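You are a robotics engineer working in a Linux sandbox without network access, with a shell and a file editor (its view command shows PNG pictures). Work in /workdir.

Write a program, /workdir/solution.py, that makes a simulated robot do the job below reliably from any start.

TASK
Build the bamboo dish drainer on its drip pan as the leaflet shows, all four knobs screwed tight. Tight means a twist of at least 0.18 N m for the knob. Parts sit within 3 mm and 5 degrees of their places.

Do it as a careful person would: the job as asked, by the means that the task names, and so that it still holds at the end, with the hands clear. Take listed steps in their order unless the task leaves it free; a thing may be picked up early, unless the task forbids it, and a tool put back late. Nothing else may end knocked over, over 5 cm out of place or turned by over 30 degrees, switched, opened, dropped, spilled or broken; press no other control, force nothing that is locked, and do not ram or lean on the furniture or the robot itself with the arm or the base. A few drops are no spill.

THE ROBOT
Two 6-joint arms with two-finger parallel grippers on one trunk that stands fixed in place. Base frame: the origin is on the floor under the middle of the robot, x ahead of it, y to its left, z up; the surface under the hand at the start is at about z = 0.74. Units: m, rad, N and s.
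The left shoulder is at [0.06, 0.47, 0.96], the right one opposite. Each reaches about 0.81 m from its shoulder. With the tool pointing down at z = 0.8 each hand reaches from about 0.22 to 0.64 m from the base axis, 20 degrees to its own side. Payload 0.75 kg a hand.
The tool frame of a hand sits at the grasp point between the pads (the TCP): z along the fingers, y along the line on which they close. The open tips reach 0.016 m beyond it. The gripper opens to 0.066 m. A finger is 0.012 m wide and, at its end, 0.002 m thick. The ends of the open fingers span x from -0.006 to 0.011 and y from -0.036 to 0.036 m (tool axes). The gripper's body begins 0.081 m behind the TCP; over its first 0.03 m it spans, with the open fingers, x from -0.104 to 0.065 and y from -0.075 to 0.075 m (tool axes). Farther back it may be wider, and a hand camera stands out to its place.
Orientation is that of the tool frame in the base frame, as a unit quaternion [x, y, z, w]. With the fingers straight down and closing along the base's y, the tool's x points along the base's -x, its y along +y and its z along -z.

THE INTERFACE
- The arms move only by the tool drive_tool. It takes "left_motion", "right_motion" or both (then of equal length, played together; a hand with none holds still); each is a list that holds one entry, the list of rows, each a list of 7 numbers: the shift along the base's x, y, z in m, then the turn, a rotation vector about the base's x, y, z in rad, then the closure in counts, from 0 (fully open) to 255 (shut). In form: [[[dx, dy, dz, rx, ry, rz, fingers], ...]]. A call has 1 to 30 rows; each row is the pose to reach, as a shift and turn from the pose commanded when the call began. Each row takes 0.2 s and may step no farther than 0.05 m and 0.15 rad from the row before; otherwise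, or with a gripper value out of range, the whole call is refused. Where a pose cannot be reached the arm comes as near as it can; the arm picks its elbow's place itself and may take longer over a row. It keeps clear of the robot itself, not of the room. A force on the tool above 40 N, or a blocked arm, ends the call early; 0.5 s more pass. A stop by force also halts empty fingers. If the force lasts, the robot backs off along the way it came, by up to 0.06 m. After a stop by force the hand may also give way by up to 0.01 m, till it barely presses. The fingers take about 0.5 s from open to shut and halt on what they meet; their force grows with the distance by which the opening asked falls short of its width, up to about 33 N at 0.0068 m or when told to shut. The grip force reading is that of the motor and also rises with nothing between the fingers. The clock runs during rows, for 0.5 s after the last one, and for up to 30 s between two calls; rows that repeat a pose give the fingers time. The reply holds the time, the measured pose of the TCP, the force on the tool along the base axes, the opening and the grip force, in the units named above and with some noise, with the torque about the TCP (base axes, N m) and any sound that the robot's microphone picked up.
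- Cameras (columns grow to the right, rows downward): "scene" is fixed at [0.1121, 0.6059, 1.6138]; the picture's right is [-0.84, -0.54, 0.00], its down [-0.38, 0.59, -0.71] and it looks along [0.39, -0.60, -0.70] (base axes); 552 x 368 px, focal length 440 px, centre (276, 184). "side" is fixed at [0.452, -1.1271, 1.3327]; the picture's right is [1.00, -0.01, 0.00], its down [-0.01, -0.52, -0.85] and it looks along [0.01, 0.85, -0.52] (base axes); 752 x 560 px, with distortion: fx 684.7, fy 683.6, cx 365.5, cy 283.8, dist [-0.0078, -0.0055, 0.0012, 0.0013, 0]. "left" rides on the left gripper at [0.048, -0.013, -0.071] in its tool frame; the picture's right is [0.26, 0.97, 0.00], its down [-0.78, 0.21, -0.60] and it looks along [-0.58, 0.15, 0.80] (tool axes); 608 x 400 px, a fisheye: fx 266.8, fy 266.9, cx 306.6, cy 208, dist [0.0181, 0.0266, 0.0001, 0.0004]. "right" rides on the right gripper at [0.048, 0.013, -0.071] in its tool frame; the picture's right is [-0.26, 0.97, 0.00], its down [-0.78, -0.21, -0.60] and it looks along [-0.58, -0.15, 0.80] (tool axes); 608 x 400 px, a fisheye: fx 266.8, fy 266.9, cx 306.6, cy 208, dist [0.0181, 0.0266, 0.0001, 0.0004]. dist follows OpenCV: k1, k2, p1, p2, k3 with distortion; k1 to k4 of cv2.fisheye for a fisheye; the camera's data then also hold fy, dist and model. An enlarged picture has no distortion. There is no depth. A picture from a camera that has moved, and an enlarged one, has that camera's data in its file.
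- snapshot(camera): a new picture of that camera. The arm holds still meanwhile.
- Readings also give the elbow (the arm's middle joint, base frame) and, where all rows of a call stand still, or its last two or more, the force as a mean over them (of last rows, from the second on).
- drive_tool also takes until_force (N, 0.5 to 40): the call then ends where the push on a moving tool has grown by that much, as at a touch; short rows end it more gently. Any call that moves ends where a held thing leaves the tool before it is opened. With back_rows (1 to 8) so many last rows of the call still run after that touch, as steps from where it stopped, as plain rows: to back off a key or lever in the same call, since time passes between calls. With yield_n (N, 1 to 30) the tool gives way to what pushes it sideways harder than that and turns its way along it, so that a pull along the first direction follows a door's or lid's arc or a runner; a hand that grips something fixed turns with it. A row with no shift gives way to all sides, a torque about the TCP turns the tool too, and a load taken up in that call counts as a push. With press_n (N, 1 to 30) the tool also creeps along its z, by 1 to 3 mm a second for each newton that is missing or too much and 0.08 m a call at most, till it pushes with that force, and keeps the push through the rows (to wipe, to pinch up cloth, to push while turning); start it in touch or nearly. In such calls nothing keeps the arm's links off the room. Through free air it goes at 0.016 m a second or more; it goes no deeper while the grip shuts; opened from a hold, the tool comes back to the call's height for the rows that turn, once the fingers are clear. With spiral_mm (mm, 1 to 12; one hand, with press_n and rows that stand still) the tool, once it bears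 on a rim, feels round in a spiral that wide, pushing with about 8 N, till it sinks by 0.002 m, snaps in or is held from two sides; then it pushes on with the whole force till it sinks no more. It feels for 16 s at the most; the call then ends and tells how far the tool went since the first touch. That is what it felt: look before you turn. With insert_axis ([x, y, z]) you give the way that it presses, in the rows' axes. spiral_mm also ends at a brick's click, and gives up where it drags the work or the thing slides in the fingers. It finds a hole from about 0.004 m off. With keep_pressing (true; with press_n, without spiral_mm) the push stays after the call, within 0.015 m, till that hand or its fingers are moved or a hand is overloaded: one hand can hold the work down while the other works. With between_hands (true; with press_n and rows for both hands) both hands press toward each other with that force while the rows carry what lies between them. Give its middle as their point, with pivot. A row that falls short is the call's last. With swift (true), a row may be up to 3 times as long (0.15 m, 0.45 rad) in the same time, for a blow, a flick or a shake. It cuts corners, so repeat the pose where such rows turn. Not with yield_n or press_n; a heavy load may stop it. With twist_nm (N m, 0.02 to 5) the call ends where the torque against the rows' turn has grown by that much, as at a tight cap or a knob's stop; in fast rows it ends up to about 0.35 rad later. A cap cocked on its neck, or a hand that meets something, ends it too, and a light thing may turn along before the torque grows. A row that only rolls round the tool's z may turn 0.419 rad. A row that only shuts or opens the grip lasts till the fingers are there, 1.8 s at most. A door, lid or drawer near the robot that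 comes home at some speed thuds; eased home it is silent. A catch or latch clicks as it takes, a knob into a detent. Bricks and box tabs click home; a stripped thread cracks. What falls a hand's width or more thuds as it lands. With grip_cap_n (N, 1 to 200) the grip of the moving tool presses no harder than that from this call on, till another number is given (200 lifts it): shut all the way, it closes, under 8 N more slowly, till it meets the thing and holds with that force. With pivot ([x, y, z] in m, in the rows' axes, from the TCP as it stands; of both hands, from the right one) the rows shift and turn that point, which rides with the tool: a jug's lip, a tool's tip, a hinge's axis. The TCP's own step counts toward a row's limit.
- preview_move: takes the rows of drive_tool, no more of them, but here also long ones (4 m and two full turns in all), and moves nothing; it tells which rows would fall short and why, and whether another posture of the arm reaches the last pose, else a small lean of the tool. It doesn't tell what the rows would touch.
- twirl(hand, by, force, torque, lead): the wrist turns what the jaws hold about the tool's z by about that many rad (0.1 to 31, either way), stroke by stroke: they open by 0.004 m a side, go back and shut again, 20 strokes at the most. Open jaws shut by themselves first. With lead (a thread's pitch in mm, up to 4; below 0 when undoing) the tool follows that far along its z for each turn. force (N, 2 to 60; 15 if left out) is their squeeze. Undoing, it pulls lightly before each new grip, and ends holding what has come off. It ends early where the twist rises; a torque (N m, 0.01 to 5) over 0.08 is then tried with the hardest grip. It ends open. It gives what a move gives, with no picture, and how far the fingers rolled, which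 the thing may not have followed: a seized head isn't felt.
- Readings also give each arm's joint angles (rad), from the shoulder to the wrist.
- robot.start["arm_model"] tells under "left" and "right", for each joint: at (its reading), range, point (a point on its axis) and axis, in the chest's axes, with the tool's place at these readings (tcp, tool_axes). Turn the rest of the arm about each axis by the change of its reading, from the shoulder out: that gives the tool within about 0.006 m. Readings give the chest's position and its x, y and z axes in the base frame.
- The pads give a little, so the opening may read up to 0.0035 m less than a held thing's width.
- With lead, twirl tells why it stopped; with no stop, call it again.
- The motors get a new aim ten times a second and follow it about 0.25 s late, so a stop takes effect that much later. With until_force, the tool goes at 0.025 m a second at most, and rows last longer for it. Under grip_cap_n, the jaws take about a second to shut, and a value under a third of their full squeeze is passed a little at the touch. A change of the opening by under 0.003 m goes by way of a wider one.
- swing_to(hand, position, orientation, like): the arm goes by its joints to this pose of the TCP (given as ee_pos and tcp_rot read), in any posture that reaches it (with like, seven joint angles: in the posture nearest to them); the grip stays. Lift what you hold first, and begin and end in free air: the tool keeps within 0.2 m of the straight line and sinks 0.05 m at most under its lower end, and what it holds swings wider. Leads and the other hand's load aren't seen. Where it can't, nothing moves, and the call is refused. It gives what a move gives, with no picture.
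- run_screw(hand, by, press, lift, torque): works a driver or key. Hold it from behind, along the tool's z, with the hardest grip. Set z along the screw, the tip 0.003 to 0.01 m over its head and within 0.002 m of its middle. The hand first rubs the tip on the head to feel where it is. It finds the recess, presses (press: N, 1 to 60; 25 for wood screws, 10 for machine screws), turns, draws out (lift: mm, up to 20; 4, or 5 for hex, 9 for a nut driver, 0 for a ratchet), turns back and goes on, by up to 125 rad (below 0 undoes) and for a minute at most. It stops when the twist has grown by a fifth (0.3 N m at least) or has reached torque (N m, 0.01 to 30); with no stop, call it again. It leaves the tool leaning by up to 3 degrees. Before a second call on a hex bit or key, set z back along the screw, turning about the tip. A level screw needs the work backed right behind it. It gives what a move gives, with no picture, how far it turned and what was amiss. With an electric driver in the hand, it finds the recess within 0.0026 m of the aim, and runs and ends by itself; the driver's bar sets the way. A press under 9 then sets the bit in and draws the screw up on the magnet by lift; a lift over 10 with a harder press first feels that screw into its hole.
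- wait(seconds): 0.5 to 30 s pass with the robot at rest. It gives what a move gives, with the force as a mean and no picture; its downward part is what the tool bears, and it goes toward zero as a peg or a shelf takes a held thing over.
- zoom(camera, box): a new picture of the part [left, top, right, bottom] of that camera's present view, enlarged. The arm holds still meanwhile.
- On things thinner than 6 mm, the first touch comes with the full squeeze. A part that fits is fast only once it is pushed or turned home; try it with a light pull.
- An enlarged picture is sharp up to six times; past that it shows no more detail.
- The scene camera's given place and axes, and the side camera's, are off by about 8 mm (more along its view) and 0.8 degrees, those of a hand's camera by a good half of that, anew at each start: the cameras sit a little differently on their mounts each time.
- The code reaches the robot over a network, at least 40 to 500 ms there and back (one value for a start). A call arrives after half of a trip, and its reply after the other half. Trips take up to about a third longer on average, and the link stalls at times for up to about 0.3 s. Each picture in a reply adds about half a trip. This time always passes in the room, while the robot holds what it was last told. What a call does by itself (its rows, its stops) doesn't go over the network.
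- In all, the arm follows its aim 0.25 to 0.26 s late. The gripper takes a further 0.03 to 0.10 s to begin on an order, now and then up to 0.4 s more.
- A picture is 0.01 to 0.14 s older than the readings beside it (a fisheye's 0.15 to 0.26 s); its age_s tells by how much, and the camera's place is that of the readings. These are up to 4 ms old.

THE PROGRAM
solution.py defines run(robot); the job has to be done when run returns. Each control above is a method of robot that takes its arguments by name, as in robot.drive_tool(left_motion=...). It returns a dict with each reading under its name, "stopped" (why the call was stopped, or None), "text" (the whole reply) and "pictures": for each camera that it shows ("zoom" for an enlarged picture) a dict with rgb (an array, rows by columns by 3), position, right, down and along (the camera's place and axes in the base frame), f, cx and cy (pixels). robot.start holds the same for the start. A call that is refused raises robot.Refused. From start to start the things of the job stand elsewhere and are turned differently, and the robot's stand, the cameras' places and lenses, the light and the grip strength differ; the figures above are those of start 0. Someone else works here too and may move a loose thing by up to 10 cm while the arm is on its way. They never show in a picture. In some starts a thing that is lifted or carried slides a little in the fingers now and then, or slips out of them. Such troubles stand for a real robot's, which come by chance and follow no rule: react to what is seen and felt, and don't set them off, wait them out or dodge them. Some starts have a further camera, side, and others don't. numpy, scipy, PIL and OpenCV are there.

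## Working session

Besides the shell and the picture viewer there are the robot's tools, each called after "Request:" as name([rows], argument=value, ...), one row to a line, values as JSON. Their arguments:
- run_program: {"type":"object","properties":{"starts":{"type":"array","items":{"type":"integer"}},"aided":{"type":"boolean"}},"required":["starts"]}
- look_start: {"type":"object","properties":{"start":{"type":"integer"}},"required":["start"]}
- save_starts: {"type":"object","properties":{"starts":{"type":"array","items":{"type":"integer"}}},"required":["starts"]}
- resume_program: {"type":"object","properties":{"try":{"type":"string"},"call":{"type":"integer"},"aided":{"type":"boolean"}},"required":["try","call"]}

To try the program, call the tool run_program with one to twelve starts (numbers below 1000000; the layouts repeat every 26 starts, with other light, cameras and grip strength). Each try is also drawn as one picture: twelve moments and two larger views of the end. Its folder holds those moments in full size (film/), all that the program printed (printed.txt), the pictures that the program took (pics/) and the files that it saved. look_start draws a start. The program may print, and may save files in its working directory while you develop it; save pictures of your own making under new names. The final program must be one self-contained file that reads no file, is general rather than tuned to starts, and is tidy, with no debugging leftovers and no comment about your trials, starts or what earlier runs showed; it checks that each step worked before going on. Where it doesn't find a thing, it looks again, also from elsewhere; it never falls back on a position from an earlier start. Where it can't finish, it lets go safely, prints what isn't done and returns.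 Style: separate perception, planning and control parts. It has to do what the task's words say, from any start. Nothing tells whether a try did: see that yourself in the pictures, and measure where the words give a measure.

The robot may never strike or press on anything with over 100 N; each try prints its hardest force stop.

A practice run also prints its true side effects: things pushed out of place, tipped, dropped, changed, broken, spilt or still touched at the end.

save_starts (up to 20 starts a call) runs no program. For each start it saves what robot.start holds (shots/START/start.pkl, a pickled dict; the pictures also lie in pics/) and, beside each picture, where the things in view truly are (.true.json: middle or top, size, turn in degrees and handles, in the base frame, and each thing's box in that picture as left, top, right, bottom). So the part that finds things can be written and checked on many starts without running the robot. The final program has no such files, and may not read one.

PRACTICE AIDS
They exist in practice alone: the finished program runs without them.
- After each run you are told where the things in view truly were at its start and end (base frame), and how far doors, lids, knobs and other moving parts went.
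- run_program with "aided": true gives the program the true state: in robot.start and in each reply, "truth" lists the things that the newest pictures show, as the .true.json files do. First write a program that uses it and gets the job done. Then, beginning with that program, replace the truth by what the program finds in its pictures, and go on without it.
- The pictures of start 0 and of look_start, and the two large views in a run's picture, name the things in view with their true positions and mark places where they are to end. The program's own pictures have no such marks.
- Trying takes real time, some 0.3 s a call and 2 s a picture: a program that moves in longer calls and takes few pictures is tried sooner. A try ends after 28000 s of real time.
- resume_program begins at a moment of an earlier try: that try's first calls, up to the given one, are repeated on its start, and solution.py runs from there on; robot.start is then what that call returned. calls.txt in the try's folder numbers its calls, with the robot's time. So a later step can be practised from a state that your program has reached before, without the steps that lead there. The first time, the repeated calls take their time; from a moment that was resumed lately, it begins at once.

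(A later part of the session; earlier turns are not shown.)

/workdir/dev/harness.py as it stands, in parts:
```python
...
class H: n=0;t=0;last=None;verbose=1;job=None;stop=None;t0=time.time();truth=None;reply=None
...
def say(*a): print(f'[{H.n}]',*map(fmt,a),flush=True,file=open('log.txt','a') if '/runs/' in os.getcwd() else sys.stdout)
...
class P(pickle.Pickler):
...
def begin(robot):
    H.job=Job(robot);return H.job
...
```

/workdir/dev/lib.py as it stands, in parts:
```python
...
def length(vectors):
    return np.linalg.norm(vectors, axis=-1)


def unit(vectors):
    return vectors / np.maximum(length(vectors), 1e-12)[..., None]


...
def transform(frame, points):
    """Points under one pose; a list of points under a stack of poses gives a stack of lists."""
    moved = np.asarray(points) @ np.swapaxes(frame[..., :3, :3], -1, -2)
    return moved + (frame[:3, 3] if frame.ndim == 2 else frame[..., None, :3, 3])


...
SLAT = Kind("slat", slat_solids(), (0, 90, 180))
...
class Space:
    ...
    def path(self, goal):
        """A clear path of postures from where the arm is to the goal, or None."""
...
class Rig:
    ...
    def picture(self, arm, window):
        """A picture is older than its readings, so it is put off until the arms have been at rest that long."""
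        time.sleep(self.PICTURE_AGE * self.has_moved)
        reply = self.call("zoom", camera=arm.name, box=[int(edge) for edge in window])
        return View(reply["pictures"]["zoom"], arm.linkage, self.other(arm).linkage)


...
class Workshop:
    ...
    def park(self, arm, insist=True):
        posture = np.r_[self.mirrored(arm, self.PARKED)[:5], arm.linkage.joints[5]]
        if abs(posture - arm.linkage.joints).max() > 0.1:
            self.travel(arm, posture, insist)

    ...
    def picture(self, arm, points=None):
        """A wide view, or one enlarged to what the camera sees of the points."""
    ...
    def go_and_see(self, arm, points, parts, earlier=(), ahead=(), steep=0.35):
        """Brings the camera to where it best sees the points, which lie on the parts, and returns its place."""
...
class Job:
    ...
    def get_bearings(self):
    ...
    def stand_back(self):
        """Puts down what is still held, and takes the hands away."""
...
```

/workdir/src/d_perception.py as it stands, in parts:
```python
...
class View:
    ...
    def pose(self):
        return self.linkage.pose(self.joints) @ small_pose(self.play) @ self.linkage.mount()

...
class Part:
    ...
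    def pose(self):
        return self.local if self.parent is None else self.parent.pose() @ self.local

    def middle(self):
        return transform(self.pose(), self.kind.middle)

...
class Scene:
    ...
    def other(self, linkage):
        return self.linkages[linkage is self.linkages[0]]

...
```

```bash
cd /workdir && cat src/i_handling.py src/j_job.py
```

```text
# ======================================================================================
# Control: handling parts
# ======================================================================================

# How far a part may shift and turn in the fingers (in the tool's axes), when it is let go, and a knob on its stud.
SLIPPING = np.array([0.003, 0.0005, 0.003, 0.01, 0.06, 0.03])
SETTLING = np.r_[[0.0015] * 3, [0.02] * 3]
ON_STUD = np.array([3e-4, 3e-4, 0.001, 0.01, 0.01, 0])
# Twists in N m at which a knob has met the rail, is safely past the 0.18 N m asked for, and needs no more.
SNUG, TIGHT, AMPLE = 0.13, 0.22, 0.28
# With a narrower gap the fingers have no proper hold of a knob.
KNOB_GAP = 0.023


class Handler(Workshop):
    """Picks parts up, passes them on, puts them down and fits them."""

    def expect(self, evidence, part):
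        if pooled([evidence[each] for each in self.scene.group(part)]).refutes:
            self.scene.lose(part)
            raise Setback(f"the {part} is not where it was")

    def close_on(self, arm, part, hold):
        arm.settle(part.pose() @ hold.tool)
        arm.grip(0)
        TRACE("note", "closed", arm.linkage.gap, hold.width)
        if not -0.0045 < arm.linkage.gap - hold.width < 0.002:
            arm.grip(max(hold.width, arm.linkage.gap) + OPENING)
            if part.root().parent is None:
                self.scene.lose(part.root())
            raise Setback(f"the fingers missed the {part}")

    def take_hold(self, part, hold):
        arm = self.arm_of(hold.linkage)
        arm.set_gap(hold.width + OPENING)
        self.approach(arm, part.pose() @ hold.tool, APPROACH)
        planned = part.pose() @ hold.tool
        self.scene.loosen(part.root(), lying(0.002, 0.01))
        evidence = self.look([arm], bounds(part), part.root())
        self.expect(evidence, part.root())
        self.expect(evidence, part)
        if part.parent is None and part.kind in GRASPS and evidence[part].merit < 0.42 and part.mishaps < 2:
            self.scene.lose(part)
            raise Setback(f"the {part} doesn't look as it should")
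        if length(difference(part.pose() @ hold.tool, planned)[:3]) > 0.008:
            raise Setback(f"the {part} has moved")
        above = shift(0.014 * Z) @ part.pose() @ hold.tool
        arm.glide(above)
        if length((above - arm.linkage.pose())[:2, 3]) > 0.003:
            arm.settle(above, 0.003)
        self.close_on(arm, part, hold)
        return arm

    def recover(self):
        """After a setback: notes what the hands have lost, frees them from what they shouldn't hold and lifts them clear."""
        for arm in self.arms:
            part = self.held(arm)
            if part:
                arm.grip(0)
                if arm.linkage.gap < 0.004:
                    self.scene.lose(part)
            if not self.held(arm) and arm.closure == 255:
                arm.grip(arm.linkage.gap + OPENING)
            self.withdraw(arm, 0)

    def pick(self, part, hold):
        arm = self.take_hold(part, hold)
        self.scene.put(part, arm.linkage, part.pose(), SETTLING)
        self.withdraw(arm, 0.11 if part.kind in PEGS else APPROACH)

    def let_go(self, arm, part, parent):
        frame = part.pose()
        arm.grip(arm.linkage.gap + OPENING)
        self.scene.put(part, parent, frame, SETTLING)

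    def check_load(self, part, arms, points, *others):
        """Looks at how a part sits in the fingers."""
        if part.parent.gap < 0.004:
            raise Setback(f"the {part} has left the fingers")
        return self.look(arms, points, part, *others)

    def check_hold(self, part, arms, points):
        """Looks whether a part still sits in the fingers as its next move was planned, and returns the evidence for it."""
        planned = part.local
        self.scene.loosen(part, SLIPPING, part.parent.pose())
        evidence = self.check_load(part, arms, points)[part]
        if not evidence.refutes and length(difference(part.local, planned)[3:]) > 0.2:
            raise Setback(f"the {part} has tipped in the fingers")
        return evidence

    def put_down(self, part, frame, is_suspect):
        """A part that has given trouble is suspect of not being the way up that it seemed."""
        arm = self.arm_of(part.parent)
        self.approach(arm, frame @ inverse(part.local), 0.035)
        self.unsettle()
        if self.check_hold(part, [arm], np.vstack([bounds(part), transform(frame, part.kind.bounds)])).refutes:
            return self.shed(part)
        arm.glide(shift(0.005 * Z) @ frame @ inverse(part.local))
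        arm.settle(frame @ inverse(part.local), 0.002)
        self.let_go(arm, part, None)
        self.scene.put(part, None, frame, lying(0.003, 0.03))
        self.withdraw(arm)
        self.expect(self.look([arm], bounds(part), part), part)
        if is_suspect:
            self.examine(arm, part)

    def shed(self, part):
        """Lowers a part until it touches, and lets it go. It then has to be found again."""
        arm = self.arm_of(part.parent)
        arm.send(np.linspace(0, np.r_[(TABLE - bounds(part)[:, 2].min()) * Z, 0, 0, 0], 16)[1:], until_force=12)
        self.let_go(arm, part, None)
        self.scene.lose(part)
        self.withdraw(arm)

    def hand_over(self, part, frame, hold):
        giver, taker = self.arm_of(part.parent), self.arm_of(hold.linkage)
        back = shift(-APPROACH * Z)
        self.park(taker)
        self.approach(giver, frame @ inverse(part.local), 0)
        taker.set_gap(hold.width + 2 * OPENING)
        self.travel(taker, taker.linkage.solve(part.pose() @ hold.tool @ back), False)
        if not self.check_hold(part, self.arms, bounds(part)).confirms:
            raise Setback(f"the {part} can't be made out in the hand")
        taker.glide(part.pose() @ hold.tool)
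        self.close_on(taker, part, hold)
        giver.grip(giver.linkage.gap + 2 * OPENING)
        self.scene.put(part, taker.linkage, taker.linkage.pose() @ inverse(hold.tool), SETTLING)
        giver.glide(giver.linkage.pose() @ back)

    def unsettle(self, part=None):
        """Allows that the rack has moved a little, and a part in the fingers too."""
        self.scene.loosen(self.scene.pan, lying(0.0015, 0.008))
        self.scene.sway(0.015)
        if part:
            self.scene.loosen(part, SLIPPING, part.parent.pose())

    def watch(self, fitting, eyes):
        """Brings the free hand's camera to a fresh side of a seat, clear of the hand that will work there."""
        hand, rack = fitting.part.parent, [fitting.part, *self.scene.group(self.scene.pan)]
        watcher, ahead = self.rig.other(self.arm_of(hand)), [hand.solve(fitting.tool(0))]
        eyes.append(self.go_and_see(watcher, fitting.mates(), rack, eyes[-1:], ahead))

    def sight(self, fitting):
        """Measures a held part against its seat with both cameras; tells whether the result can be relied on."""
        scene, part = self.scene, fitting.part
        TRACE("before", part)
        evidence = self.check_load(part, self.arms, fitting.area(), scene.pan)
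        self.expect(evidence, scene.pan)
        rack = pooled([evidence[each] for each in scene.group(scene.pan) if each.kind in (fitting.seat.bearer, *RAILS)])
        doubt = scene.doubt(part, fitting.seat.keys, scene.pan)
        TRACE("sighted", fitting, doubt)
        if not (rack.confirms and evidence[part].confirms):
            self.unsettle(part)
            return False
        return doubt < 0.001 and (evidence[part].ends > 0.35 or part.kind.is_round)

    def lower(self, fitting, height):
        """Moves a part to a height right above its seat, and returns by how much it stays too high."""
        arm = self.arm_of(fitting.part.parent)
        arm.nudge(height * Z - fitting.offsets().mean(0), fitting.part.pose()[:3, 3])
        TRACE("note", "lowered to", height / MM, fitting.offsets() / MM)
        return fitting.offsets()[:, 2].mean() - height

    def enter(self, fitting):
        """Lines a part up just above its seat and lowers it until it is in or is held up; tells whether it went in.

        A knob that has sunk onto its thread may have caught, and would take the rack along if it were lifted again.
        """
        arm, entry, depth = self.arm_of(fitting.part.parent), fitting.seat.entry, fitting.depth()
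        TRACE("save", "lined", fitting)
        arm.glide(fitting.tool(entry + 0.006))
        for height in (0.0045, 0.004, 0.0035, 0.003, 0.003, 0.0025):
            self.lower(fitting, entry + height)
            if length(fitting.offsets()[:, :2].mean(0)) < 0.0005:
                break
        excess = 0.0
        for height in np.linspace(entry - 0.003, depth - 0.002, int((entry - depth) / 0.007) + 2):
            shortfall = self.lower(fitting, height)
            excess += shortfall
            if shortfall > 0.005:
                break
        if excess > 0.006:
            arm.shift_aim(excess * Z)
        if fitting.part.kind is not KNOB or not fitting.has_entered():
            self.unsettle(fitting.part)
            self.sight(fitting)
        return fitting.has_entered()

    def fit(self, part, seat, frame):
        arm, scene, eyes = self.arm_of(part.parent), self.scene, []
        fitting = Fitting(scene, part, seat, inverse(scene.pan.pose()) @ frame)
        self.approach(arm, fitting.tool(0), seat.entry + 0.02)
        self.unsettle(part)
        self.watch(fitting, eyes)
        self.sight(fitting)
        for _ in range(5):
            if not fitting.is_feasible():
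                raise Setback(f"the {part} can't go in as it now sits in the fingers")
            arm.glide(fitting.tool(seat.entry + 0.012))
            self.watch(fitting, eyes)
            if self.sight(fitting) and self.enter(fitting):
                break
        else:
            raise Setback(f"the {part} doesn't go in")
        self.let_go(arm, part, scene.pan)
        part.seat = seat
        self.withdraw(arm)
        self.check_seat(fitting)

    def check_seat(self, fitting):
        """Looks whether a part sits in its seat, and from fresh sides if it seems not to."""
        scene, part, eyes, is_refuted = self.scene, fitting.part, [], False
        for arm in (None, *self.arms):
            if arm:
                eyes.append(self.go_and_see(arm, fitting.mates(), [part, scene.pan], eyes))
            self.unsettle()
            scene.loosen(part, SETTLING)
            evidence = self.look(self.arms, fitting.area(), scene.pan, part)
            TRACE("note", "seated", part, fitting.offsets() / MM, part.pose()[:2, 2] / MM)
            is_refuted = evidence[part].refutes or (is_refuted and not evidence[part].confirms)
            if fitting.is_home() and not is_refuted:
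                return
        self.expect(evidence, scene.pan)
        if not part.tight and not scene.is_built_on(part):
            self.expect(evidence, part)
            part.seat = None
            raise Setback(f"the {part} doesn't sit right")

    def inspect(self):
        """Looks the whole rack over, and returns the parts that don't seem to sit right."""
        scene, eyes = self.scene, []
        rack = scene.group(scene.pan)
        for arm in self.arms:
            eyes.append(self.go_and_see(arm, np.vstack([bounds(part)[::7] for part in rack]), rack, eyes))
        self.unsettle()
        evidence = self.look(self.arms, np.vstack([bounds(part) for part in rack]), scene.pan)
        self.expect(evidence, scene.pan)
        fittings = [Fitting.of_seated(scene, part) for part in rack if part.seat]
        TRACE("note", "inspected", np.array([abs(fitting.offsets()).max() for fitting in fittings]) / MM)
        for fitting in fittings:
            if evidence[fitting.part].refutes or not fitting.is_home():
                self.check_seat(fitting)
        return [fitting.part for fitting in fittings if not fitting.is_home()]

    def centre_on(self, arm, fitting):
        """Looks at a knob on its stud; the rack is light and shifts a little with each stroke."""
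        scene, knob = self.scene, fitting.part
        height = np.clip(fitting.offsets()[0, 2], 0, THREAD * MM)
        scene.put(knob, scene.pan, shift(height * Z) @ fitting.goal(), ON_STUD, seat=fitting.seat)
        self.unsettle()
        evidence = self.look([arm], fitting.area(), scene.pan)
        self.expect(evidence, scene.pan)
        if evidence[knob].refutes:
            self.withdraw(arm)
            self.check_seat(fitting)
            raise Setback("a knob has shifted")

    @staticmethod
    def tighten(arm):
        """Turns a snug knob on in small steps, and returns the twist that it has borne.

        A weak grip ends this early: the fingers are pushed apart as they begin to ride over the knob's flats.
        """
        arm.grip(0)
        twists, gaps, borne = [0.0, 0.0], [arm.linkage.gap], 0.0
        while len(gaps) <= 22 and borne < AMPLE and gaps[-1] > KNOB_GAP:
            twists.append(arm.roll(0.05))
            gaps.append(arm.linkage.gap)
            borne = max(borne, np.mean(twists[-3:]))
            if borne > TIGHT and gaps[-1] > min(gaps) + 0.00055:
                break
        TRACE("note", "tightened", borne, np.array(twists[2:]) * 100, np.array(gaps) / MM)
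        return borne

    def screw(self, knob, linkage):
        """Runs a knob down its thread stroke by stroke, slowly near the rail, and tightens it. The hand winds back above it."""
        arm, fitting = self.arm_of(linkage), Fitting.of_seated(self.scene, knob)
        wide, snug = 0.052, False
        self.park(self.rig.other(arm))
        arm.set_gap(wide)
        self.approach(arm, screwing_tool(fitting, linkage), 0.02)
        self.centre_on(arm, fitting)
        arm.glide(shift(0.012 * Z) @ screwing_tool(fitting, linkage))
        for _ in range(20):
            self.centre_on(arm, fitting)
            arm.settle(screwing_tool(fitting, linkage, snug), 0.0012)
            if snug:
                twist = self.tighten(arm)
                snug, knob.tight = twist > SNUG, twist > TIGHT
            else:
                stride = 0.3 if fitting.offsets()[0, 2] > 0.002 else 0.1
                snug = arm.stroke(0, JOINT_HIGH[5] - linkage.joints[5], -0.002, stride, 22, twist_nm=SNUG)
            TRACE("note", "stroke", snug, knob.tight, arm.twist, linkage.gap, linkage.joints[5], fitting.offsets() / MM, (linkage.pose()[:3, 3] - fitting.goal()[:3, 3]) / MM)
            if linkage.gap <= KNOB_GAP:
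                knob.tight = False
                break
            if knob.tight:
                break
            arm.stroke(wide, JOINT_LOW[5] - linkage.joints[5], 0.02)
        arm.grip(wide)
        self.withdraw(arm)
        self.check_seat(fitting)
        if not knob.tight:
            raise Setback("a knob hasn't come tight")

    def slide(self, hold, sweep):
        """Pulls the pan through these poses. It can swivel between the fingers, so it is looked for afterwards."""
        scene = self.scene
        self.park(self.arm_of(scene.other(hold.linkage)))
        arm = self.take_hold(scene.pan, hold)
        grasp = inverse(scene.pan.pose()) @ arm.linkage.pose()
        TRACE("save", "slide", (hold, sweep))
        try:
            arm.drag(sweep[1:] @ grasp)
        finally:
            point = arm.linkage.pose()[:3, 3]
            frame = flat_pose(*point[:2], heading(arm.linkage.pose() @ inverse(grasp))) @ shift(-grasp[:3, 3] * (1, 1, 0))
            scene.put(scene.pan, None, frame, lying(0.004, 0.06), shift(point))
            scene.sway(0.02)
        arm.grip(hold.width + OPENING)
        self.withdraw(arm)
        self.go_and_see(self.rig.other(arm), bounds(scene.pan), scene.group(scene.pan))
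        self.expect(self.look(self.arms, bounds(scene.pan), scene.pan), scene.pan)
        TRACE("note", "pan off", difference(scene.pan.pose(), sweep[-1]) / MM, "turned", difference(sweep[-1], sweep[0]) / MM)
# ======================================================================================
# The job
# ======================================================================================

class Job:
    """Works through the leaflet's steps. Each move is chosen afresh from the scene as it then is."""

    PATIENCE = 36

    def __init__(self, robot):
        self.hands = Handler(robot)
        self.scene = self.hands.scene
        self.home_yaw = self.slide = self.subject = self.setback = None
        self.free_slides, self.fumbles = 3, 0
        self.inspected_for, self.flaws, self.immovable = LEAFLET[0], [], []
        self.most_done = self.idle_moves = 0

    def get_bearings(self):
        scene = self.scene
        views, blank = self.hands.survey(), scene.save()
        if not calibrate(scene, views) or not scene.pan.located:
            scene.restore(blank)
            raise Setback("the parts can't be made out")
        map_surroundings(scene, views)
        self.home_yaw = heading(scene.pan.pose())

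    def done(self):
        return [part.seat for part in self.scene.parts if part.seat and (part.tight or part.kind is not KNOB)]

    def step(self):
        """The first step of the leaflet that isn't done; empty at the end."""
        return next((step for step in LEAFLET if not set(step) <= set(self.done())), [])

    def open_seats(self):
        return [seat for seat in self.step() if all(part.seat is not seat for part in self.scene.parts)]

    def is_due(self, part):
        return not part.seat and any(seat.kind is part.kind for seat in self.open_seats())

    def held(self):
        return [part for part in self.scene.parts if part.parent in self.scene.linkages]

    def router(self, part):
        if self.slide or self.fumbles >= 2 or not self.is_due(part):
            return clearing_router(self.scene, part, self.slide.sweep if self.slide else ())
        return seating_router(self.scene, part, self.open_seats())

    def carry_on(self, router):
        part = router.part
        for _ in range(4):
            leg = router.leg()
            TRACE("op", "leg", part, leg)
            if leg.frame is None:
                break
            if leg.taker:
                self.hands.hand_over(part, leg.frame, leg.taker)
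            elif router.seating and leg.goal is not None:
                return self.hands.fit(part, self.open_seats()[leg.goal], leg.frame)
            else:
                return self.hands.put_down(part, leg.frame, self.fumbles >= 2)
        raise Setback(f"there is no way on for the {part}")

    def move_one_of(self, parts):
        """Takes the handiest of the parts a stage further; tells whether any could be taken."""
        plan = best_pick([self.router(part) for part in parts])
        if plan:
            router, hold = plan
            self.subject = router.part
            TRACE("op", "pick", router.part, hold)
            self.hands.pick(router.part, hold)
            self.carry_on(router)
        return bool(plan)

    def tighten_a_knob(self):
        """Tells whether there was a loose knob on its stud and in reach."""
        for knob in self.scene.parts:
            hand = knob.kind is KNOB and knob.seat and not knob.tight and screwing_hand(self.scene, knob)
            if hand:
                self.subject = knob
                TRACE("op", "screw", knob, hand)
                self.hands.screw(knob, hand)
                return True
        return False

    def plan_slide(self, forced):
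        seats = [seat for seat in self.step() if seat not in self.done()]
        parts = list(filter(self.is_due, self.scene.parts))
        self.slide = plan_slide(self.scene, seats, parts, self.home_yaw, self.immovable, forced)
        self.free_slides = max(self.free_slides - 1, 0) if self.slide else 0
        if forced and not self.slide:
            raise Setback("no part can be brought to its place")

    def move_pan(self):
        blockers = self.slide.blockers(self.scene)
        if self.move_one_of(blockers):
            return
        slide, self.slide, self.subject = self.slide, None, self.scene.pan
        self.immovable = self.immovable + blockers if blockers else []
        if blockers:
            raise Setback("the pan's way can't be cleared")
        TRACE("op", "slide", self.scene.pan, slide)
        self.hands.slide(slide.hold, slide.sweep)

    def advance(self):
        """Makes the one move that is most urgent."""
        scene, held = self.scene, self.held()
        if self.home_yaw is None:
            self.get_bearings()
        elif held and self.fumbles >= 5:
            self.hands.shed(held[0])
        elif scene.missing():
            self.hands.seek()
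            claim_seats(scene)
        elif held:
            self.carry_on(self.router(held[0]))
        elif self.move_one_of(strays(scene)):
            pass
        elif self.inspected_for != self.step():
            self.flaws, self.inspected_for = self.hands.inspect(), self.step()
            self.free_slides = int(overhangs(scene, scene.pan.pose()))
        elif self.slide:
            self.move_pan()
        elif self.free_slides:
            self.plan_slide(False)
        elif not self.tighten_a_knob() and not self.move_one_of(filter(self.is_due, scene.parts)):
            self.plan_slide(True)

    def is_finished(self):
        return not self.step() and not self.inspected_for

    def work(self):
        """Goes on until the drainer stands, or until many moves in a row have brought it no further."""
        while not self.is_finished() and self.idle_moves < self.PATIENCE:
            TRACE("save", "step", None)
            try:
                if self.setback:
                    self.hands.recover()
                self.setback, self.fumbles = None, self.fumbles * bool(self.held())
                self.advance()
            except Setback as setback:
                TRACE("setback", setback)
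                self.setback, self.fumbles = str(setback), self.fumbles + 1
                if self.subject:
                    self.subject.mishaps += 1
            self.idle_moves = 0 if len(self.done()) > self.most_done else self.idle_moves + 1
            self.most_done = max(self.most_done, len(self.done()))

    def stand_back(self):
        """Puts down what is still held, and takes the hands away."""
        for part in self.held():
            with suppress(Setback):
                self.carry_on(clearing_router(self.scene, part, ()))
        for part in self.held():
            with suppress(Setback):
                self.hands.shed(part)
        for arm in self.hands.arms:
            with suppress(Setback):
                self.hands.recover()
                self.hands.park(arm)

    def report(self):
        missing = Counter(seat.kind.name for step in LEAFLET for seat in step if seat not in self.done())
        if self.is_finished() and not self.flaws:
            return "The drainer is built and its four knobs are tight."
        notes = [f"{count} x {name} not fitted" for name, count in missing.items()]
        notes += [f"one {part} may not sit right" for part in self.flaws] + [self.setback] * bool(self.setback)
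        return "Not done: " + "; ".join(notes or ["the last check of the drainer"]) + "."


def run(robot):
    job = Job(robot)
    job.work()
    job.stand_back()
    print(job.report())
```

```bash
cd /workdir && cat dev/harness.py; cat build.py
```

```text
"""Dev harness: tracing, overlay pictures, state pickles for resume_program."""
from tools import *
import traceback
class H: n=0;t=0;last=None;verbose=1;job=None;stop=None;t0=time.time();truth=None;reply=None
SKIP=('left_','right_','chest','time','left joints','right joints','truth','stops so far')
PATCH=dict(immovable=[],slide=None,subject=None,setback=None,free_slides=0,fumbles=0,inspected_for=LEAFLET[0],flaws=[],most_done=0,idle_moves=0)
class Halt(BaseException): pass
def xy(F): return 'lost' if F is None else '(%.2f,%.2f,%d)'%(F[0,3],F[1,3],np.degrees(heading(F)))
def gd(h): T=h.tool;return h.linkage.name[0].upper()+'%d/%d'%(abs(T[0,3]+.012*T[0,2])*1e3,np.degrees(np.arccos(min(1,-T[2,2]))).round())
def fmt(x):
    if isinstance(x,np.ndarray): return '['+' '.join('%.1f'%v for v in x.ravel())+']'
    return '%.4g'%x if isinstance(x,float) else str(x)
def say(*a): print(f'[{H.n}]',*map(fmt,a),flush=True,file=open('log.txt','a') if '/runs/' in os.getcwd() else sys.stdout)
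def trace(tag,*a):
    if tag=='call':
        H.n+=1;c,k,r=a
        if 'time' in r: H.t=r['time'];H.reply=r
        H.truth=r.get('truth');print(H.n,c,H.t,'%.2f %.2f'%(time.time()-H.t0,time.process_time()),file=open('times.txt','a'))
        if c!='zoom' and '/runs/' in os.getcwd():
            s='left' if 'left_motion' in k else 'right';rows=k[s+'_motion'][0];print(H.n,s[0],len(rows),fmt(np.array(rows[-1][:6])*1e3),rows[-1][6],fmt(np.array(r[s+'_ee_pos'])*1e3),r[s+'_force'],r[s+'_torque'],r[s+'_finger_gap'],file=open('moves.txt','a'))
        ex=[l for l in r['text'].split('\n') if not l.startswith(SKIP)] if c!='zoom' else []
        if ex or r['stopped']: say('CALL',c,r['stopped'],ex)
    elif tag=='prelook':
        if '/runs/' in os.getcwd(): P(open(f'look_{H.n}.pkl','wb')).dump((H.job,H.n,a))
    elif tag=='fit': H.last=a[0]
    elif tag=='look': overlay();say('   look',ev(a[0]))
    elif tag=='views':
        if '/runs/' in os.getcwd(): P(open(f'views_{H.n}.pkl','wb')).dump((H.job,H.n,a))
    elif tag=='side': say('    side',a[0],a[0].pose()[2,:3],'%d/%.0f'%(a[1].points,a[1].share*100));H.k=getattr(H,'k',0)+1;overlay('abcd'[H.k%4-1])
    elif tag=='hunt':
        if a[2].share>.45 or H.verbose>1: say('    hunt',a[0],'%.2f %d/%.0f'%(a[1],a[2].points,a[2].share*100),a[0].middle()*1e3,int(np.degrees(heading(a[0].pose()))),a[0].pose()[2,:3])
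    elif tag=='before': H.before=a[0].local
    elif tag=='sighted': p=a[0].part;say('   sighted: in hand',difference(inverse(p.local),inverse(H.before))*1e3,'doubt %.2f'%(a[1]*1e3),'off',a[0].offsets()*1e3)
    elif tag=='recapture': say('    recapture',a[0],'%d/%.0f'%(a[2].points,a[2].share*100)) if not a[1].any() or a[2].share>.7 else 0
    elif tag=='alone': say('alone',len(a[0]),float(np.mean(a[0])))
    elif tag=='calibrated': say('calibrated',float(np.mean([e.share for e in a[0].values()])))
    elif tag=='lead' and H.n>34: say('    lead',a[0],float(a[1]),a[2]*1e3,[round(float(x),2) for x in a[3]])
    elif tag=='short': say('    SHORT',float(a[0])) if a[0]>.5 else 0
    elif tag=='note': say('  ',*a)
    elif tag=='save': save(*a)
    elif tag=='setback':
        say('SETBACK',a[0]);H.limit-=1
        if H.limit<=0: H.stop=lambda *a:True
    elif tag=='op' and a[0]=='screw': say('OP',a[0],a[1],xy(a[1].pose()),a[2].name,'t %d real %d cpu %d'%(H.t,time.time()-H.t0,time.process_time()))
    elif tag=='op':
        x=a[2];say('OP',a[0],a[1],xy(a[1].pose()),gd(x) if a[0]=='pick' else (gd(x.hold),xy(x.sweep[-1])) if a[0]=='slide' else (x.frame is not None and xy(x.frame),x.goal is not None and int(x.goal),x.taker and gd(x.taker)),'t %d real %d cpu %d'%(H.t,time.time()-H.t0,time.process_time()))
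    elif tag=='settle' and H.verbose>1: say('    settle',a[1]*1e3)
    elif tag=='follow' and H.verbose>2: say('    follow err',(a[1]-a[0].linkage.joints)*1e3)
lib.TRACE=trace
def overlay(name=''):
    if H.last: montage([draw(o) for o in H.last[:4]],len(H.last[:4]),f'ov_{H.n:04d}{name}.jpg')
CONST={**{k.name:k for k in LOOSE_KINDS+list(PEGS)},**{f'st{i}':s for i,s in enumerate(LEAFLET)},**{f'seat{i}_{j}':x for i,s in enumerate(LEAFLET) for j,x in enumerate(s)}}
class P(pickle.Pickler):
    def persistent_id(s,o): return 'robot' if o is H.job.hands.rig.robot else next((k for k,v in CONST.items() if v is o),None)
def save(name,extra=None):
    P(open(f'state_{H.n}.pkl','wb')).dump((H.job,H.n,extra));say('SAVED',name)
    if H.stop and H.stop(name,extra): raise Halt()
def load(robot,run,n,kind='state'):
    class U(pickle.Unpickler):
        def persistent_load(s,k): return robot if k=='robot' else CONST[k]
    H.job,H.n,extra=U(open(f'/workdir/runs/{run}/{kind}_{n}.pkl','rb')).load()
    for p in H.job.scene.parts: p.__dict__={**Part(p.kind).__dict__,**p.__dict__}
    for k,v in PATCH.items(): H.job.__dict__.setdefault(k,v)
    H.job.hands.rig.has_moved=True
    if robot:
        for a in H.job.hands.arms: a.take_readings(robot.start)
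    return H.job,extra
def ev(e): return ' '.join(f'{p.kind.name.split()[-1][:2]}:{v.points}/{v.share*100:.0f}'+f'e{v.ends*100:.0f}'*bool(v.ends<.5) for p,v in e.items() if v.points>=12)
def mm(v): return (np.array(v)*1e3).round(1)
def go(job,limit=6):
    H.limit=limit
    try: job.work();job.stand_back();say('END',job.report(),'t %d real %d cpu %d MB %d'%(H.t,time.time()-H.t0,time.process_time(),__import__('resource').getrusage(0).ru_maxrss/1e3))
    except Halt: pass
    except Exception: say(traceback.format_exc()[-900:])
def begin(robot):
    H.job=Job(robot);return H.job
def start_no(): return int(os.getcwd().split('start')[-1])
def inject(job,p,seed=0,most=99,kinds=None):
    """drops the load in some carrying moves"""
    rng=np.random.default_rng(seed);follow=Arm.follow;H.drops=0;seen=set()
    def f(arm,path,pace=1.0):
        part=job.hands.held(arm)
        if part and (kinds is None or part.kind in kinds) and pace==1.0 and part not in seen and H.drops<most and rng.random()<p:
            seen.add(part);H.drops+=1;follow(arm,path[:1+int(rng.random()**2*len(path))]);say('INJECTED drop',part,part.middle()*1e3);arm.grip(.05);raise Setback('dropped')
        follow(arm,path,pace)
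    Arm.follow=f
def views_at(job,run,ns,arms=None):
    V=[];d=f'/workdir/runs/{run}/'
    zs=[int(l.split()[0]) for l in open(d+'calls.txt') if 'zoom' in l];fs=sorted(glob.glob(d+'pics/*_zoom.png'),key=lambda f:int(os.path.basename(f).split('_')[0]))
    for arm,n in zip(arms or job.hands.arms,ns):
        f=fs[zs.index(n)-len(zs)][:-3]
        p=json.load(open(f+'json'));p['rgb']=np.array(Image.open(f+'png').convert('RGB'))
        v=View(p,arm.linkage,job.scene.other(arm.linkage));v.balance(job.hands.table_rgb[arm]);V.append(v)
    return V
"""lib.py = all modules with TRACE hooks; with 'final' also solution.py without them."""
import glob,re,sys
text='\n\n'.join(open(f).read().rstrip()+'\n' for f in sorted(glob.glob('/workdir/src/*.py')))
open('/workdir/dev/lib.py','w').write(text+'\n\ndef TRACE(*a): pass\n')
if 'final' in sys.argv:
    out=re.sub(r'^ *TRACE\(.*\n','',text,flags=re.M);assert 'TRACE' not in out;compile(out,'s','exec')
    open('/workdir/solution.py','w').write(out)
```

```bash
cd /workdir && cat src/b_kit.py; cat dev/u4.py; ls dev
```

```text
# ======================================================================================
# The kit. A part's frame lies under its middle, x along its length, z up as built.
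# ======================================================================================

SOCKET_X, SOCKET_Y = 115.0, 85.0
ENDS, SIDES = (-SOCKET_X, SOCKET_X), (-SOCKET_Y, SOCKET_Y)
PAN_FLOOR = 3.7
POST_TOP, STUD_TOP, BAR_TOP = 88.0, 113.0, 45.0
SLAT_PITCH, SLAT_NOTCH = 30.0, 4.0
RAIL_TOP, TENON, THREAD = 14.0, 13.0, 6.0
LONG_PEG_HOLES = (-78.0, -26.0, 26.0, 78.0)
SHORT_PEG_HOLES = (-65.0, 0.0, 65.0)


class Kind:
    """A kind of part: its solids, and the rolls about its x axis in which it can lie."""

    def __init__(self, name, solids, rolls=(0,), is_round=False):
        self.name, self.solids, self.is_round = name, solids, is_round
        self.material = solids[0].material
        self.corners = np.vstack([solid.corners for solid in solids])
        self.low, self.high = self.corners.min(0), self.corners.max(0)
        self.middle = (self.low + self.high) / 2
        self.bounds = np.array(box(*zip(self.low, self.high)))
        self.cloud = cloud(solids, 0.008)
        points = self.low + (self.high - self.low) * scattered(3000)
        self.samples = points[np.any([solid.contains(points) for solid in solids], 0)][:48]
        self.spins = turn(Z, np.linspace(0, 2 * np.pi, 16 if is_round else 2, endpoint=False))
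        self.rests = []
        for roll in rolls:
            rolled = turn(X, np.radians(roll)) @ shift(-solids[0].middle)
            self.rests.append(shift(-Z * transform(rolled, self.corners)[:, 2].min()) @ rolled)


def pan_solids():
    """The floor, four walls and four sockets."""
    tray = np.array(rounded_rectangle(129, 99, 2, 0) + rounded_rectangle(140, 110, 13.8, 13.2))
    shapes = [box((-127, 127), (-97, 97), (0, PAN_FLOOR))]
    shapes += [tray[tray[:, axis] * side > 0] for axis in (0, 1) for side in (-1, 1)]
    shapes += [lathe([(15, 3), (15, 24.5), (13.5, 26)], x, y) for x in ENDS for y in SIDES]
    return [Solid(corners, "steel") for corners in shapes]


def frame_solids():
    solids = [Solid(box((-76, 76), (-6, 6), (32.8, BAR_TOP)), "bamboo")]
    for x in SIDES:
        solids.append(Solid(lathe([(9, 0), (10, 1), (10, POST_TOP)], x), "bamboo"))
        solids.append(Solid(lathe([(2.75, POST_TOP), (2.75, STUD_TOP - 1), (1.8, STUD_TOP)], x, sides=12), "bamboo"))
    for k in range(-3, 3):
        low, high = max(k * SLAT_PITCH + 6.6, -76), min((k + 1) * SLAT_PITCH - 6.6, 76)
        tooth = box((low, high), (-6, 6), (BAR_TOP, 51.8)) + box((low + 1.5, high - 1.5), (-5, 5), (53.3,))
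        solids.append(Solid(tooth, "bamboo"))
    return solids


def slat_solids():
    spans = ((-133, -121.6), (-108.4, 108.4), (121.6, 133))
    return [Solid(box((-133, 133), (-6, 6), (SLAT_NOTCH, 15.3)) + box((-132.3, 132.3), (-5.3, 5.3), (16,)), "bamboo")] + [
        Solid(box((low, high), (-6, 6), (1.5, SLAT_NOTCH)) + box((low + 1.5, high - 1.5), (-5, 5), (0,)), "bamboo")
        for low, high in spans]


def rail_solids(peg_holes):
    holes = [(x, 4.0) for x in peg_holes] + [(-SOCKET_X, 3.4), (SOCKET_X, 3.4)]
    return [Solid(box((-133, 133), (-11, 11), (0, RAIL_TOP)), "rail")] + [
        Solid(lathe([(r, z - 0.02), (r, z + 0.02)], x, sides=16), "hole") for x, r in holes for z in (0, RAIL_TOP)]


def peg_solids(height):
    return [Solid(lathe([(6.5, TENON), (6.5, height - 12), (3, height)]), "bamboo"),
            Solid(lathe([(3, 0), (3.9, 1), (3.9, TENON)], sides=16), "bamboo")]


PAN = Kind("drip pan", pan_solids())
BLOCK = Kind("peg block", [Solid(box((-85, 85), (-40, 40), (0, 20)), "block")])
FRAME = Kind("end frame", frame_solids(), (90,))
SLAT = Kind("slat", slat_solids(), (0, 90, 180))
LONG_RAIL = Kind("four-peg rail", rail_solids(LONG_PEG_HOLES), (0, 90))
SHORT_RAIL = Kind("three-peg rail", rail_solids(SHORT_PEG_HOLES), (0, 90))
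KNOB = Kind("knob", [Solid(lathe([(13.9, 0), (13.9, 12), (11.8, 15)]), "knob")], (0, 90, 180), is_round=True)
LONG_PEG = Kind("long peg", peg_solids(113), (90,), is_round=True)
SHORT_PEG = Kind("short peg", peg_solids(78), (90,), is_round=True)
RAILS, PEGS = (LONG_RAIL, SHORT_RAIL), (LONG_PEG, SHORT_PEG)
BARS = (SLAT, *RAILS)

LOOSE_KINDS = [PAN, BLOCK, LONG_RAIL, SHORT_RAIL] + 2 * [FRAME] + 5 * [SLAT] + 4 * [KNOB]
PEGS_IN_BLOCK = ([(LONG_PEG, shift(np.array([x, 21, 7]) * MM)) for x in (-63, -21, 21, 63)]
                 + [(SHORT_PEG, shift(np.array([x, -21, 7]) * MM)) for x in (-42, 0, 42)])


class Seat:
    """A part's place on the pan. Its key points meet the bearing parts when it is still entry above that place."""

    def __init__(self, kind, bearer, place, entry, keys=(0,), yaw=0.0):
        self.kind, self.bearer, self.entry = kind, bearer, entry * MM
        self.local = shift(np.array(place) * MM) @ turn(Z, yaw)
        self.keys = np.outer(keys, X) * MM

    def nearest(self, local):
        """Of the poses that a part can have in this seat, the one most like this pose on the pan."""
        return max(self.local @ self.kind.spins, key=lambda ideal: np.trace(inverse(ideal) @ local))


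# The pan is the same both ways round. Its y axis, and so the side of the long pegs, is taken to point this way.
FAR_SIDE = np.array([1, -0.3, 0])
DECK = PAN_FLOOR + POST_TOP + RAIL_TOP
LEAFLET = [
    [Seat(FRAME, PAN, (x, 0, PAN_FLOOR), 26 - PAN_FLOOR, SIDES, np.pi / 2) for x in ENDS],
    [Seat(SLAT, FRAME, (0, k * SLAT_PITCH, PAN_FLOOR + BAR_TOP - SLAT_NOTCH), 12, ENDS) for k in range(-2, 3)],
    [Seat(kind, FRAME, (0, y, DECK - RAIL_TOP), STUD_TOP - POST_TOP, ENDS) for kind, y in zip((SHORT_RAIL, LONG_RAIL), SIDES)],
    [Seat(KNOB, FRAME, (x, y, DECK), STUD_TOP - POST_TOP - RAIL_TOP) for x in ENDS for y in SIDES],
    [Seat(LONG_PEG, LONG_RAIL, (x, SOCKET_Y, DECK - TENON), TENON) for x in LONG_PEG_HOLES],
    [Seat(SHORT_PEG, SHORT_RAIL, (x, -SOCKET_Y, DECK - TENON), TENON) for x in SHORT_PEG_HOLES],
]
import sys; sys.path.insert(0,'/workdir/dev')
from harness import *
import re
lib.TRACE=lambda *a:None
tot=0
for d in sorted(glob.glob('/workdir/runs/04[13]_*')):
    name='';rec=set();run=d.split('/')[-1]
    for l in open(d+'/log.txt'):
        if ' OP ' in l: name=l.split()[3]
        m=re.match(r'\[(\d+)\] +recapture (slat|four|three)',l)
        if m: rec.add(int(m[1]))
        tot+='sighted' in l and name=='slat'
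    for n in sorted(rec):
        job,(arms,doubtful)=load(None,run,n,'look');s=job.scene
        p=next(q for q in doubtful if q.kind in BARS);l=p.local
        V=views_at(job,run,range(n-len(arms)+1,n+1),arms);e=s.update(V,doubtful)[p]
        print(run[-3:],n,p,'held' if p.parent in s.linkages else 'seat' if p.seat else 'table','moved %.1f'%((inverse(l)@p.local)[0,3]*1e3),'%d/%.2f ends %.2f %.1f'%astuple(e))
print(tot)
__pycache__
ba1.py
ba2.py
base.py
c1.py
c2.py
c3.py
c4.py
c5.py
cal
chroma.py
col1.py
d1.py
d2.py
d3.py
d4.py
dims.pkl
drift.py
e1.py
ed.py
exp.py
fing.py
h1.py
h2.py
hand1.py
harness.py
k1.py
k2.py
k3.py
k4.py
kin1.py
kin2.py
kin3.py
lib.py
m2.py
m3.py
maps
mk.sh
mock.out
mock.py
o1.py
p0.py
p1.py
p2.py
p3.py
p4.py
p5.py
p6.py
plot.py
r1.py
r2.py
r3.py
r4.py
r5.py
s1.py
s2.py
s3.py
script_plain.py
sift1.py
sim.py
solution_036.py
solution_042.py
t1.py
t2.py
t3.py
t4.py
times.txt
tools.py
tw.py
u1.py
u2.py
u3.py
u4.py
u5.py
u6.py
vis.py
w1.py
y1.py
```

```bash
cd /workdir && python3 build.py && cp solution.py dev/solution_pending.py && cat > solution.py <<'EOF'
import sys; sys.path.insert(0,'/workdir/dev')
from harness import *
def run(robot):
    job=begin(robot);H.limit=9
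    try:
        job.get_bearings();h=job.hands;s=job.scene
        arm=h.arms[0] if h.arms[0].name=='left' else h.arms[1]
        for part in [p for p in s.parts if p.kind is SLAT and p.located]:
            arm=min(h.arms,key=lambda a:length(a.linkage.shoulder-part.middle()))
            h.park(h.rig.other(arm))
            reach=(part.kind.high[0]-0.018)*X
            ends=transform(part.pose(),part.kind.middle+[reach,-reach])
            near,far=sorted(ends,key=lambda e:length(e-arm.linkage.shoulder))
            for name,eyes in (('A',[far]),('B',[far,near+0.17*Z])):
                views=[]
                for _ in range(2):
                    eyes.append(h.go_and_see(arm,near[None],[part],eyes,steep=0.5))
                    views.append(h.picture(arm,near[None]))
                P(open(f'exam_{H.n}.pkl','wb')).dump((H.job,H.n,(name,part,views,eyes[-2:],near)))
                say('exam',name,part.middle()*1e3,part.pose()[2,:3],*[unit(part.pose()[:3,:3].T@(e-near)) for e in eyes[-2:]])
        job.stand_back()
    except Exception: say(traceback.format_exc()[-900:])
EOF
sed -n '/^class Clues/,/^def /p' src/d_perception.py | head -70; sed -n '/^class Evidence/,/^def pooled/p' src/d_perception.py
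```

```text
class Clues:
    """For each material, where a view shows more of it (+1) or less of it (-1) than of what is known to be there."""

    STEP = 4

    def __init__(self, view, scene):
        self.view, self.camera = view, view.pose()
        eye, shape = self.camera[:3, 3], tuple(view.size[::-1] // self.STEP)
        self.rays = rays = view.rays((np.indices(shape)[::-1].reshape(2, -1).T + 0.5) * self.STEP - 0.5, self.camera)
        depths, expected = cast(scene.solids() + scene.fixtures + view.robot_solids(), eye, rays)
        fits = likeness(cv2.resize(view.colours, shape[::-1], interpolation=cv2.INTER_AREA).reshape(-1, 3))
        known = np.maximum(fits[np.arange(len(fits)), expected], fits[:, 0])[:, None]
        ground = eye + rays * (TABLE - eye[2]) / np.minimum(rays[:, 2:], -1e-6)
        on_top = ((ground[:, :2] > scene.table[0]) & (ground[:, :2] < scene.table[1] + (0.1, 0))).all(1)
        telling = (on_top | np.isfinite(depths)) & (expected != ROBOT) & (fits.argmax(1) != ROBOT)
        gains = (fits - known) / (fits.max(1, keepdims=True) + 1e-3) * telling[:, None]
        self.gains = np.pad(gains.reshape(shape + (-1,)).astype(np.float32), ((0, 1), (0, 1), (0, 0)))
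        self.depths = np.pad(depths.reshape(shape), (0, 1))

    def support(self, points, materials, blur):
        """The mean gain at points of these materials, for each of a stack of point lists."""
        pixels, depths = self.view.project(points, self.camera)
        cells = np.where(self.view.contains(pixels)[..., None], (pixels + 0.5) // self.STEP, -1).astype(int)
        rows, columns = cells[..., 1], cells[..., 0]
        gains = cv2.GaussianBlur(self.gains, (0, 0), blur)[rows, columns, materials]
        return (gains * (depths < self.depths[rows, columns] + 0.008)).mean(-1)

    def cover(self, kind, frame):
        """The sum of the gains over all that would be seen of a part in this pose."""
        depths, _ = cast([(solid, frame) for solid in kind.solids], self.camera[:3, 3], self.rays)
        return self.gains[:-1, :-1, MATERIALS.index(kind.material)].ravel() @ (depths < self.depths[:-1, :-1].ravel())


def draped(relief, kind, rest, places):
class Evidence:
    """How many outline points of a part should have shown, the share that did, and the share and number that did at its ends."""
    points: int = 0
    share: float = 0.0
    ends: float = 1.0
    end_points: float = 0.0

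    @property
    def confirms(self):
        return self.points >= 12 and self.share >= 0.5

    @property
    def refutes(self):
        return self.points >= 12 and self.share < 0.3

    @property
    def merit(self):
        return self.share - 0.3 * (1 - self.ends)


def weigh_evidence(part, outlines):
    """The few points that alone fix a direction, such as a slat's ends, count for more."""
    rows = [np.c_[outline.levers[:, :3], outline.matched, outline.telling()][group]
            for outline in outlines for owner, group in outline.groups if owner is part]
    rows = np.vstack(rows + [np.zeros((0, 5))])
    ways, matched, telling = unit(rows[:, :3]), rows[:, 3], rows[:, 4]
    if not telling.any():
        return Evidence()
    weights = (ways @ np.linalg.inv(ways.T @ ways / len(ways) + 0.1 * np.eye(3)) * ways).sum(1)
    lengthwise = telling * (ways @ part.pose()[:3, (part.kind.high - part.kind.low).argmax()]) ** 2
    return Evidence(int(telling.sum()), np.average(matched, weights=weights * telling),
                    (matched @ lengthwise + 0.5) / (lengthwise.sum() + 0.5), matched @ lengthwise)


def pooled(items):
```

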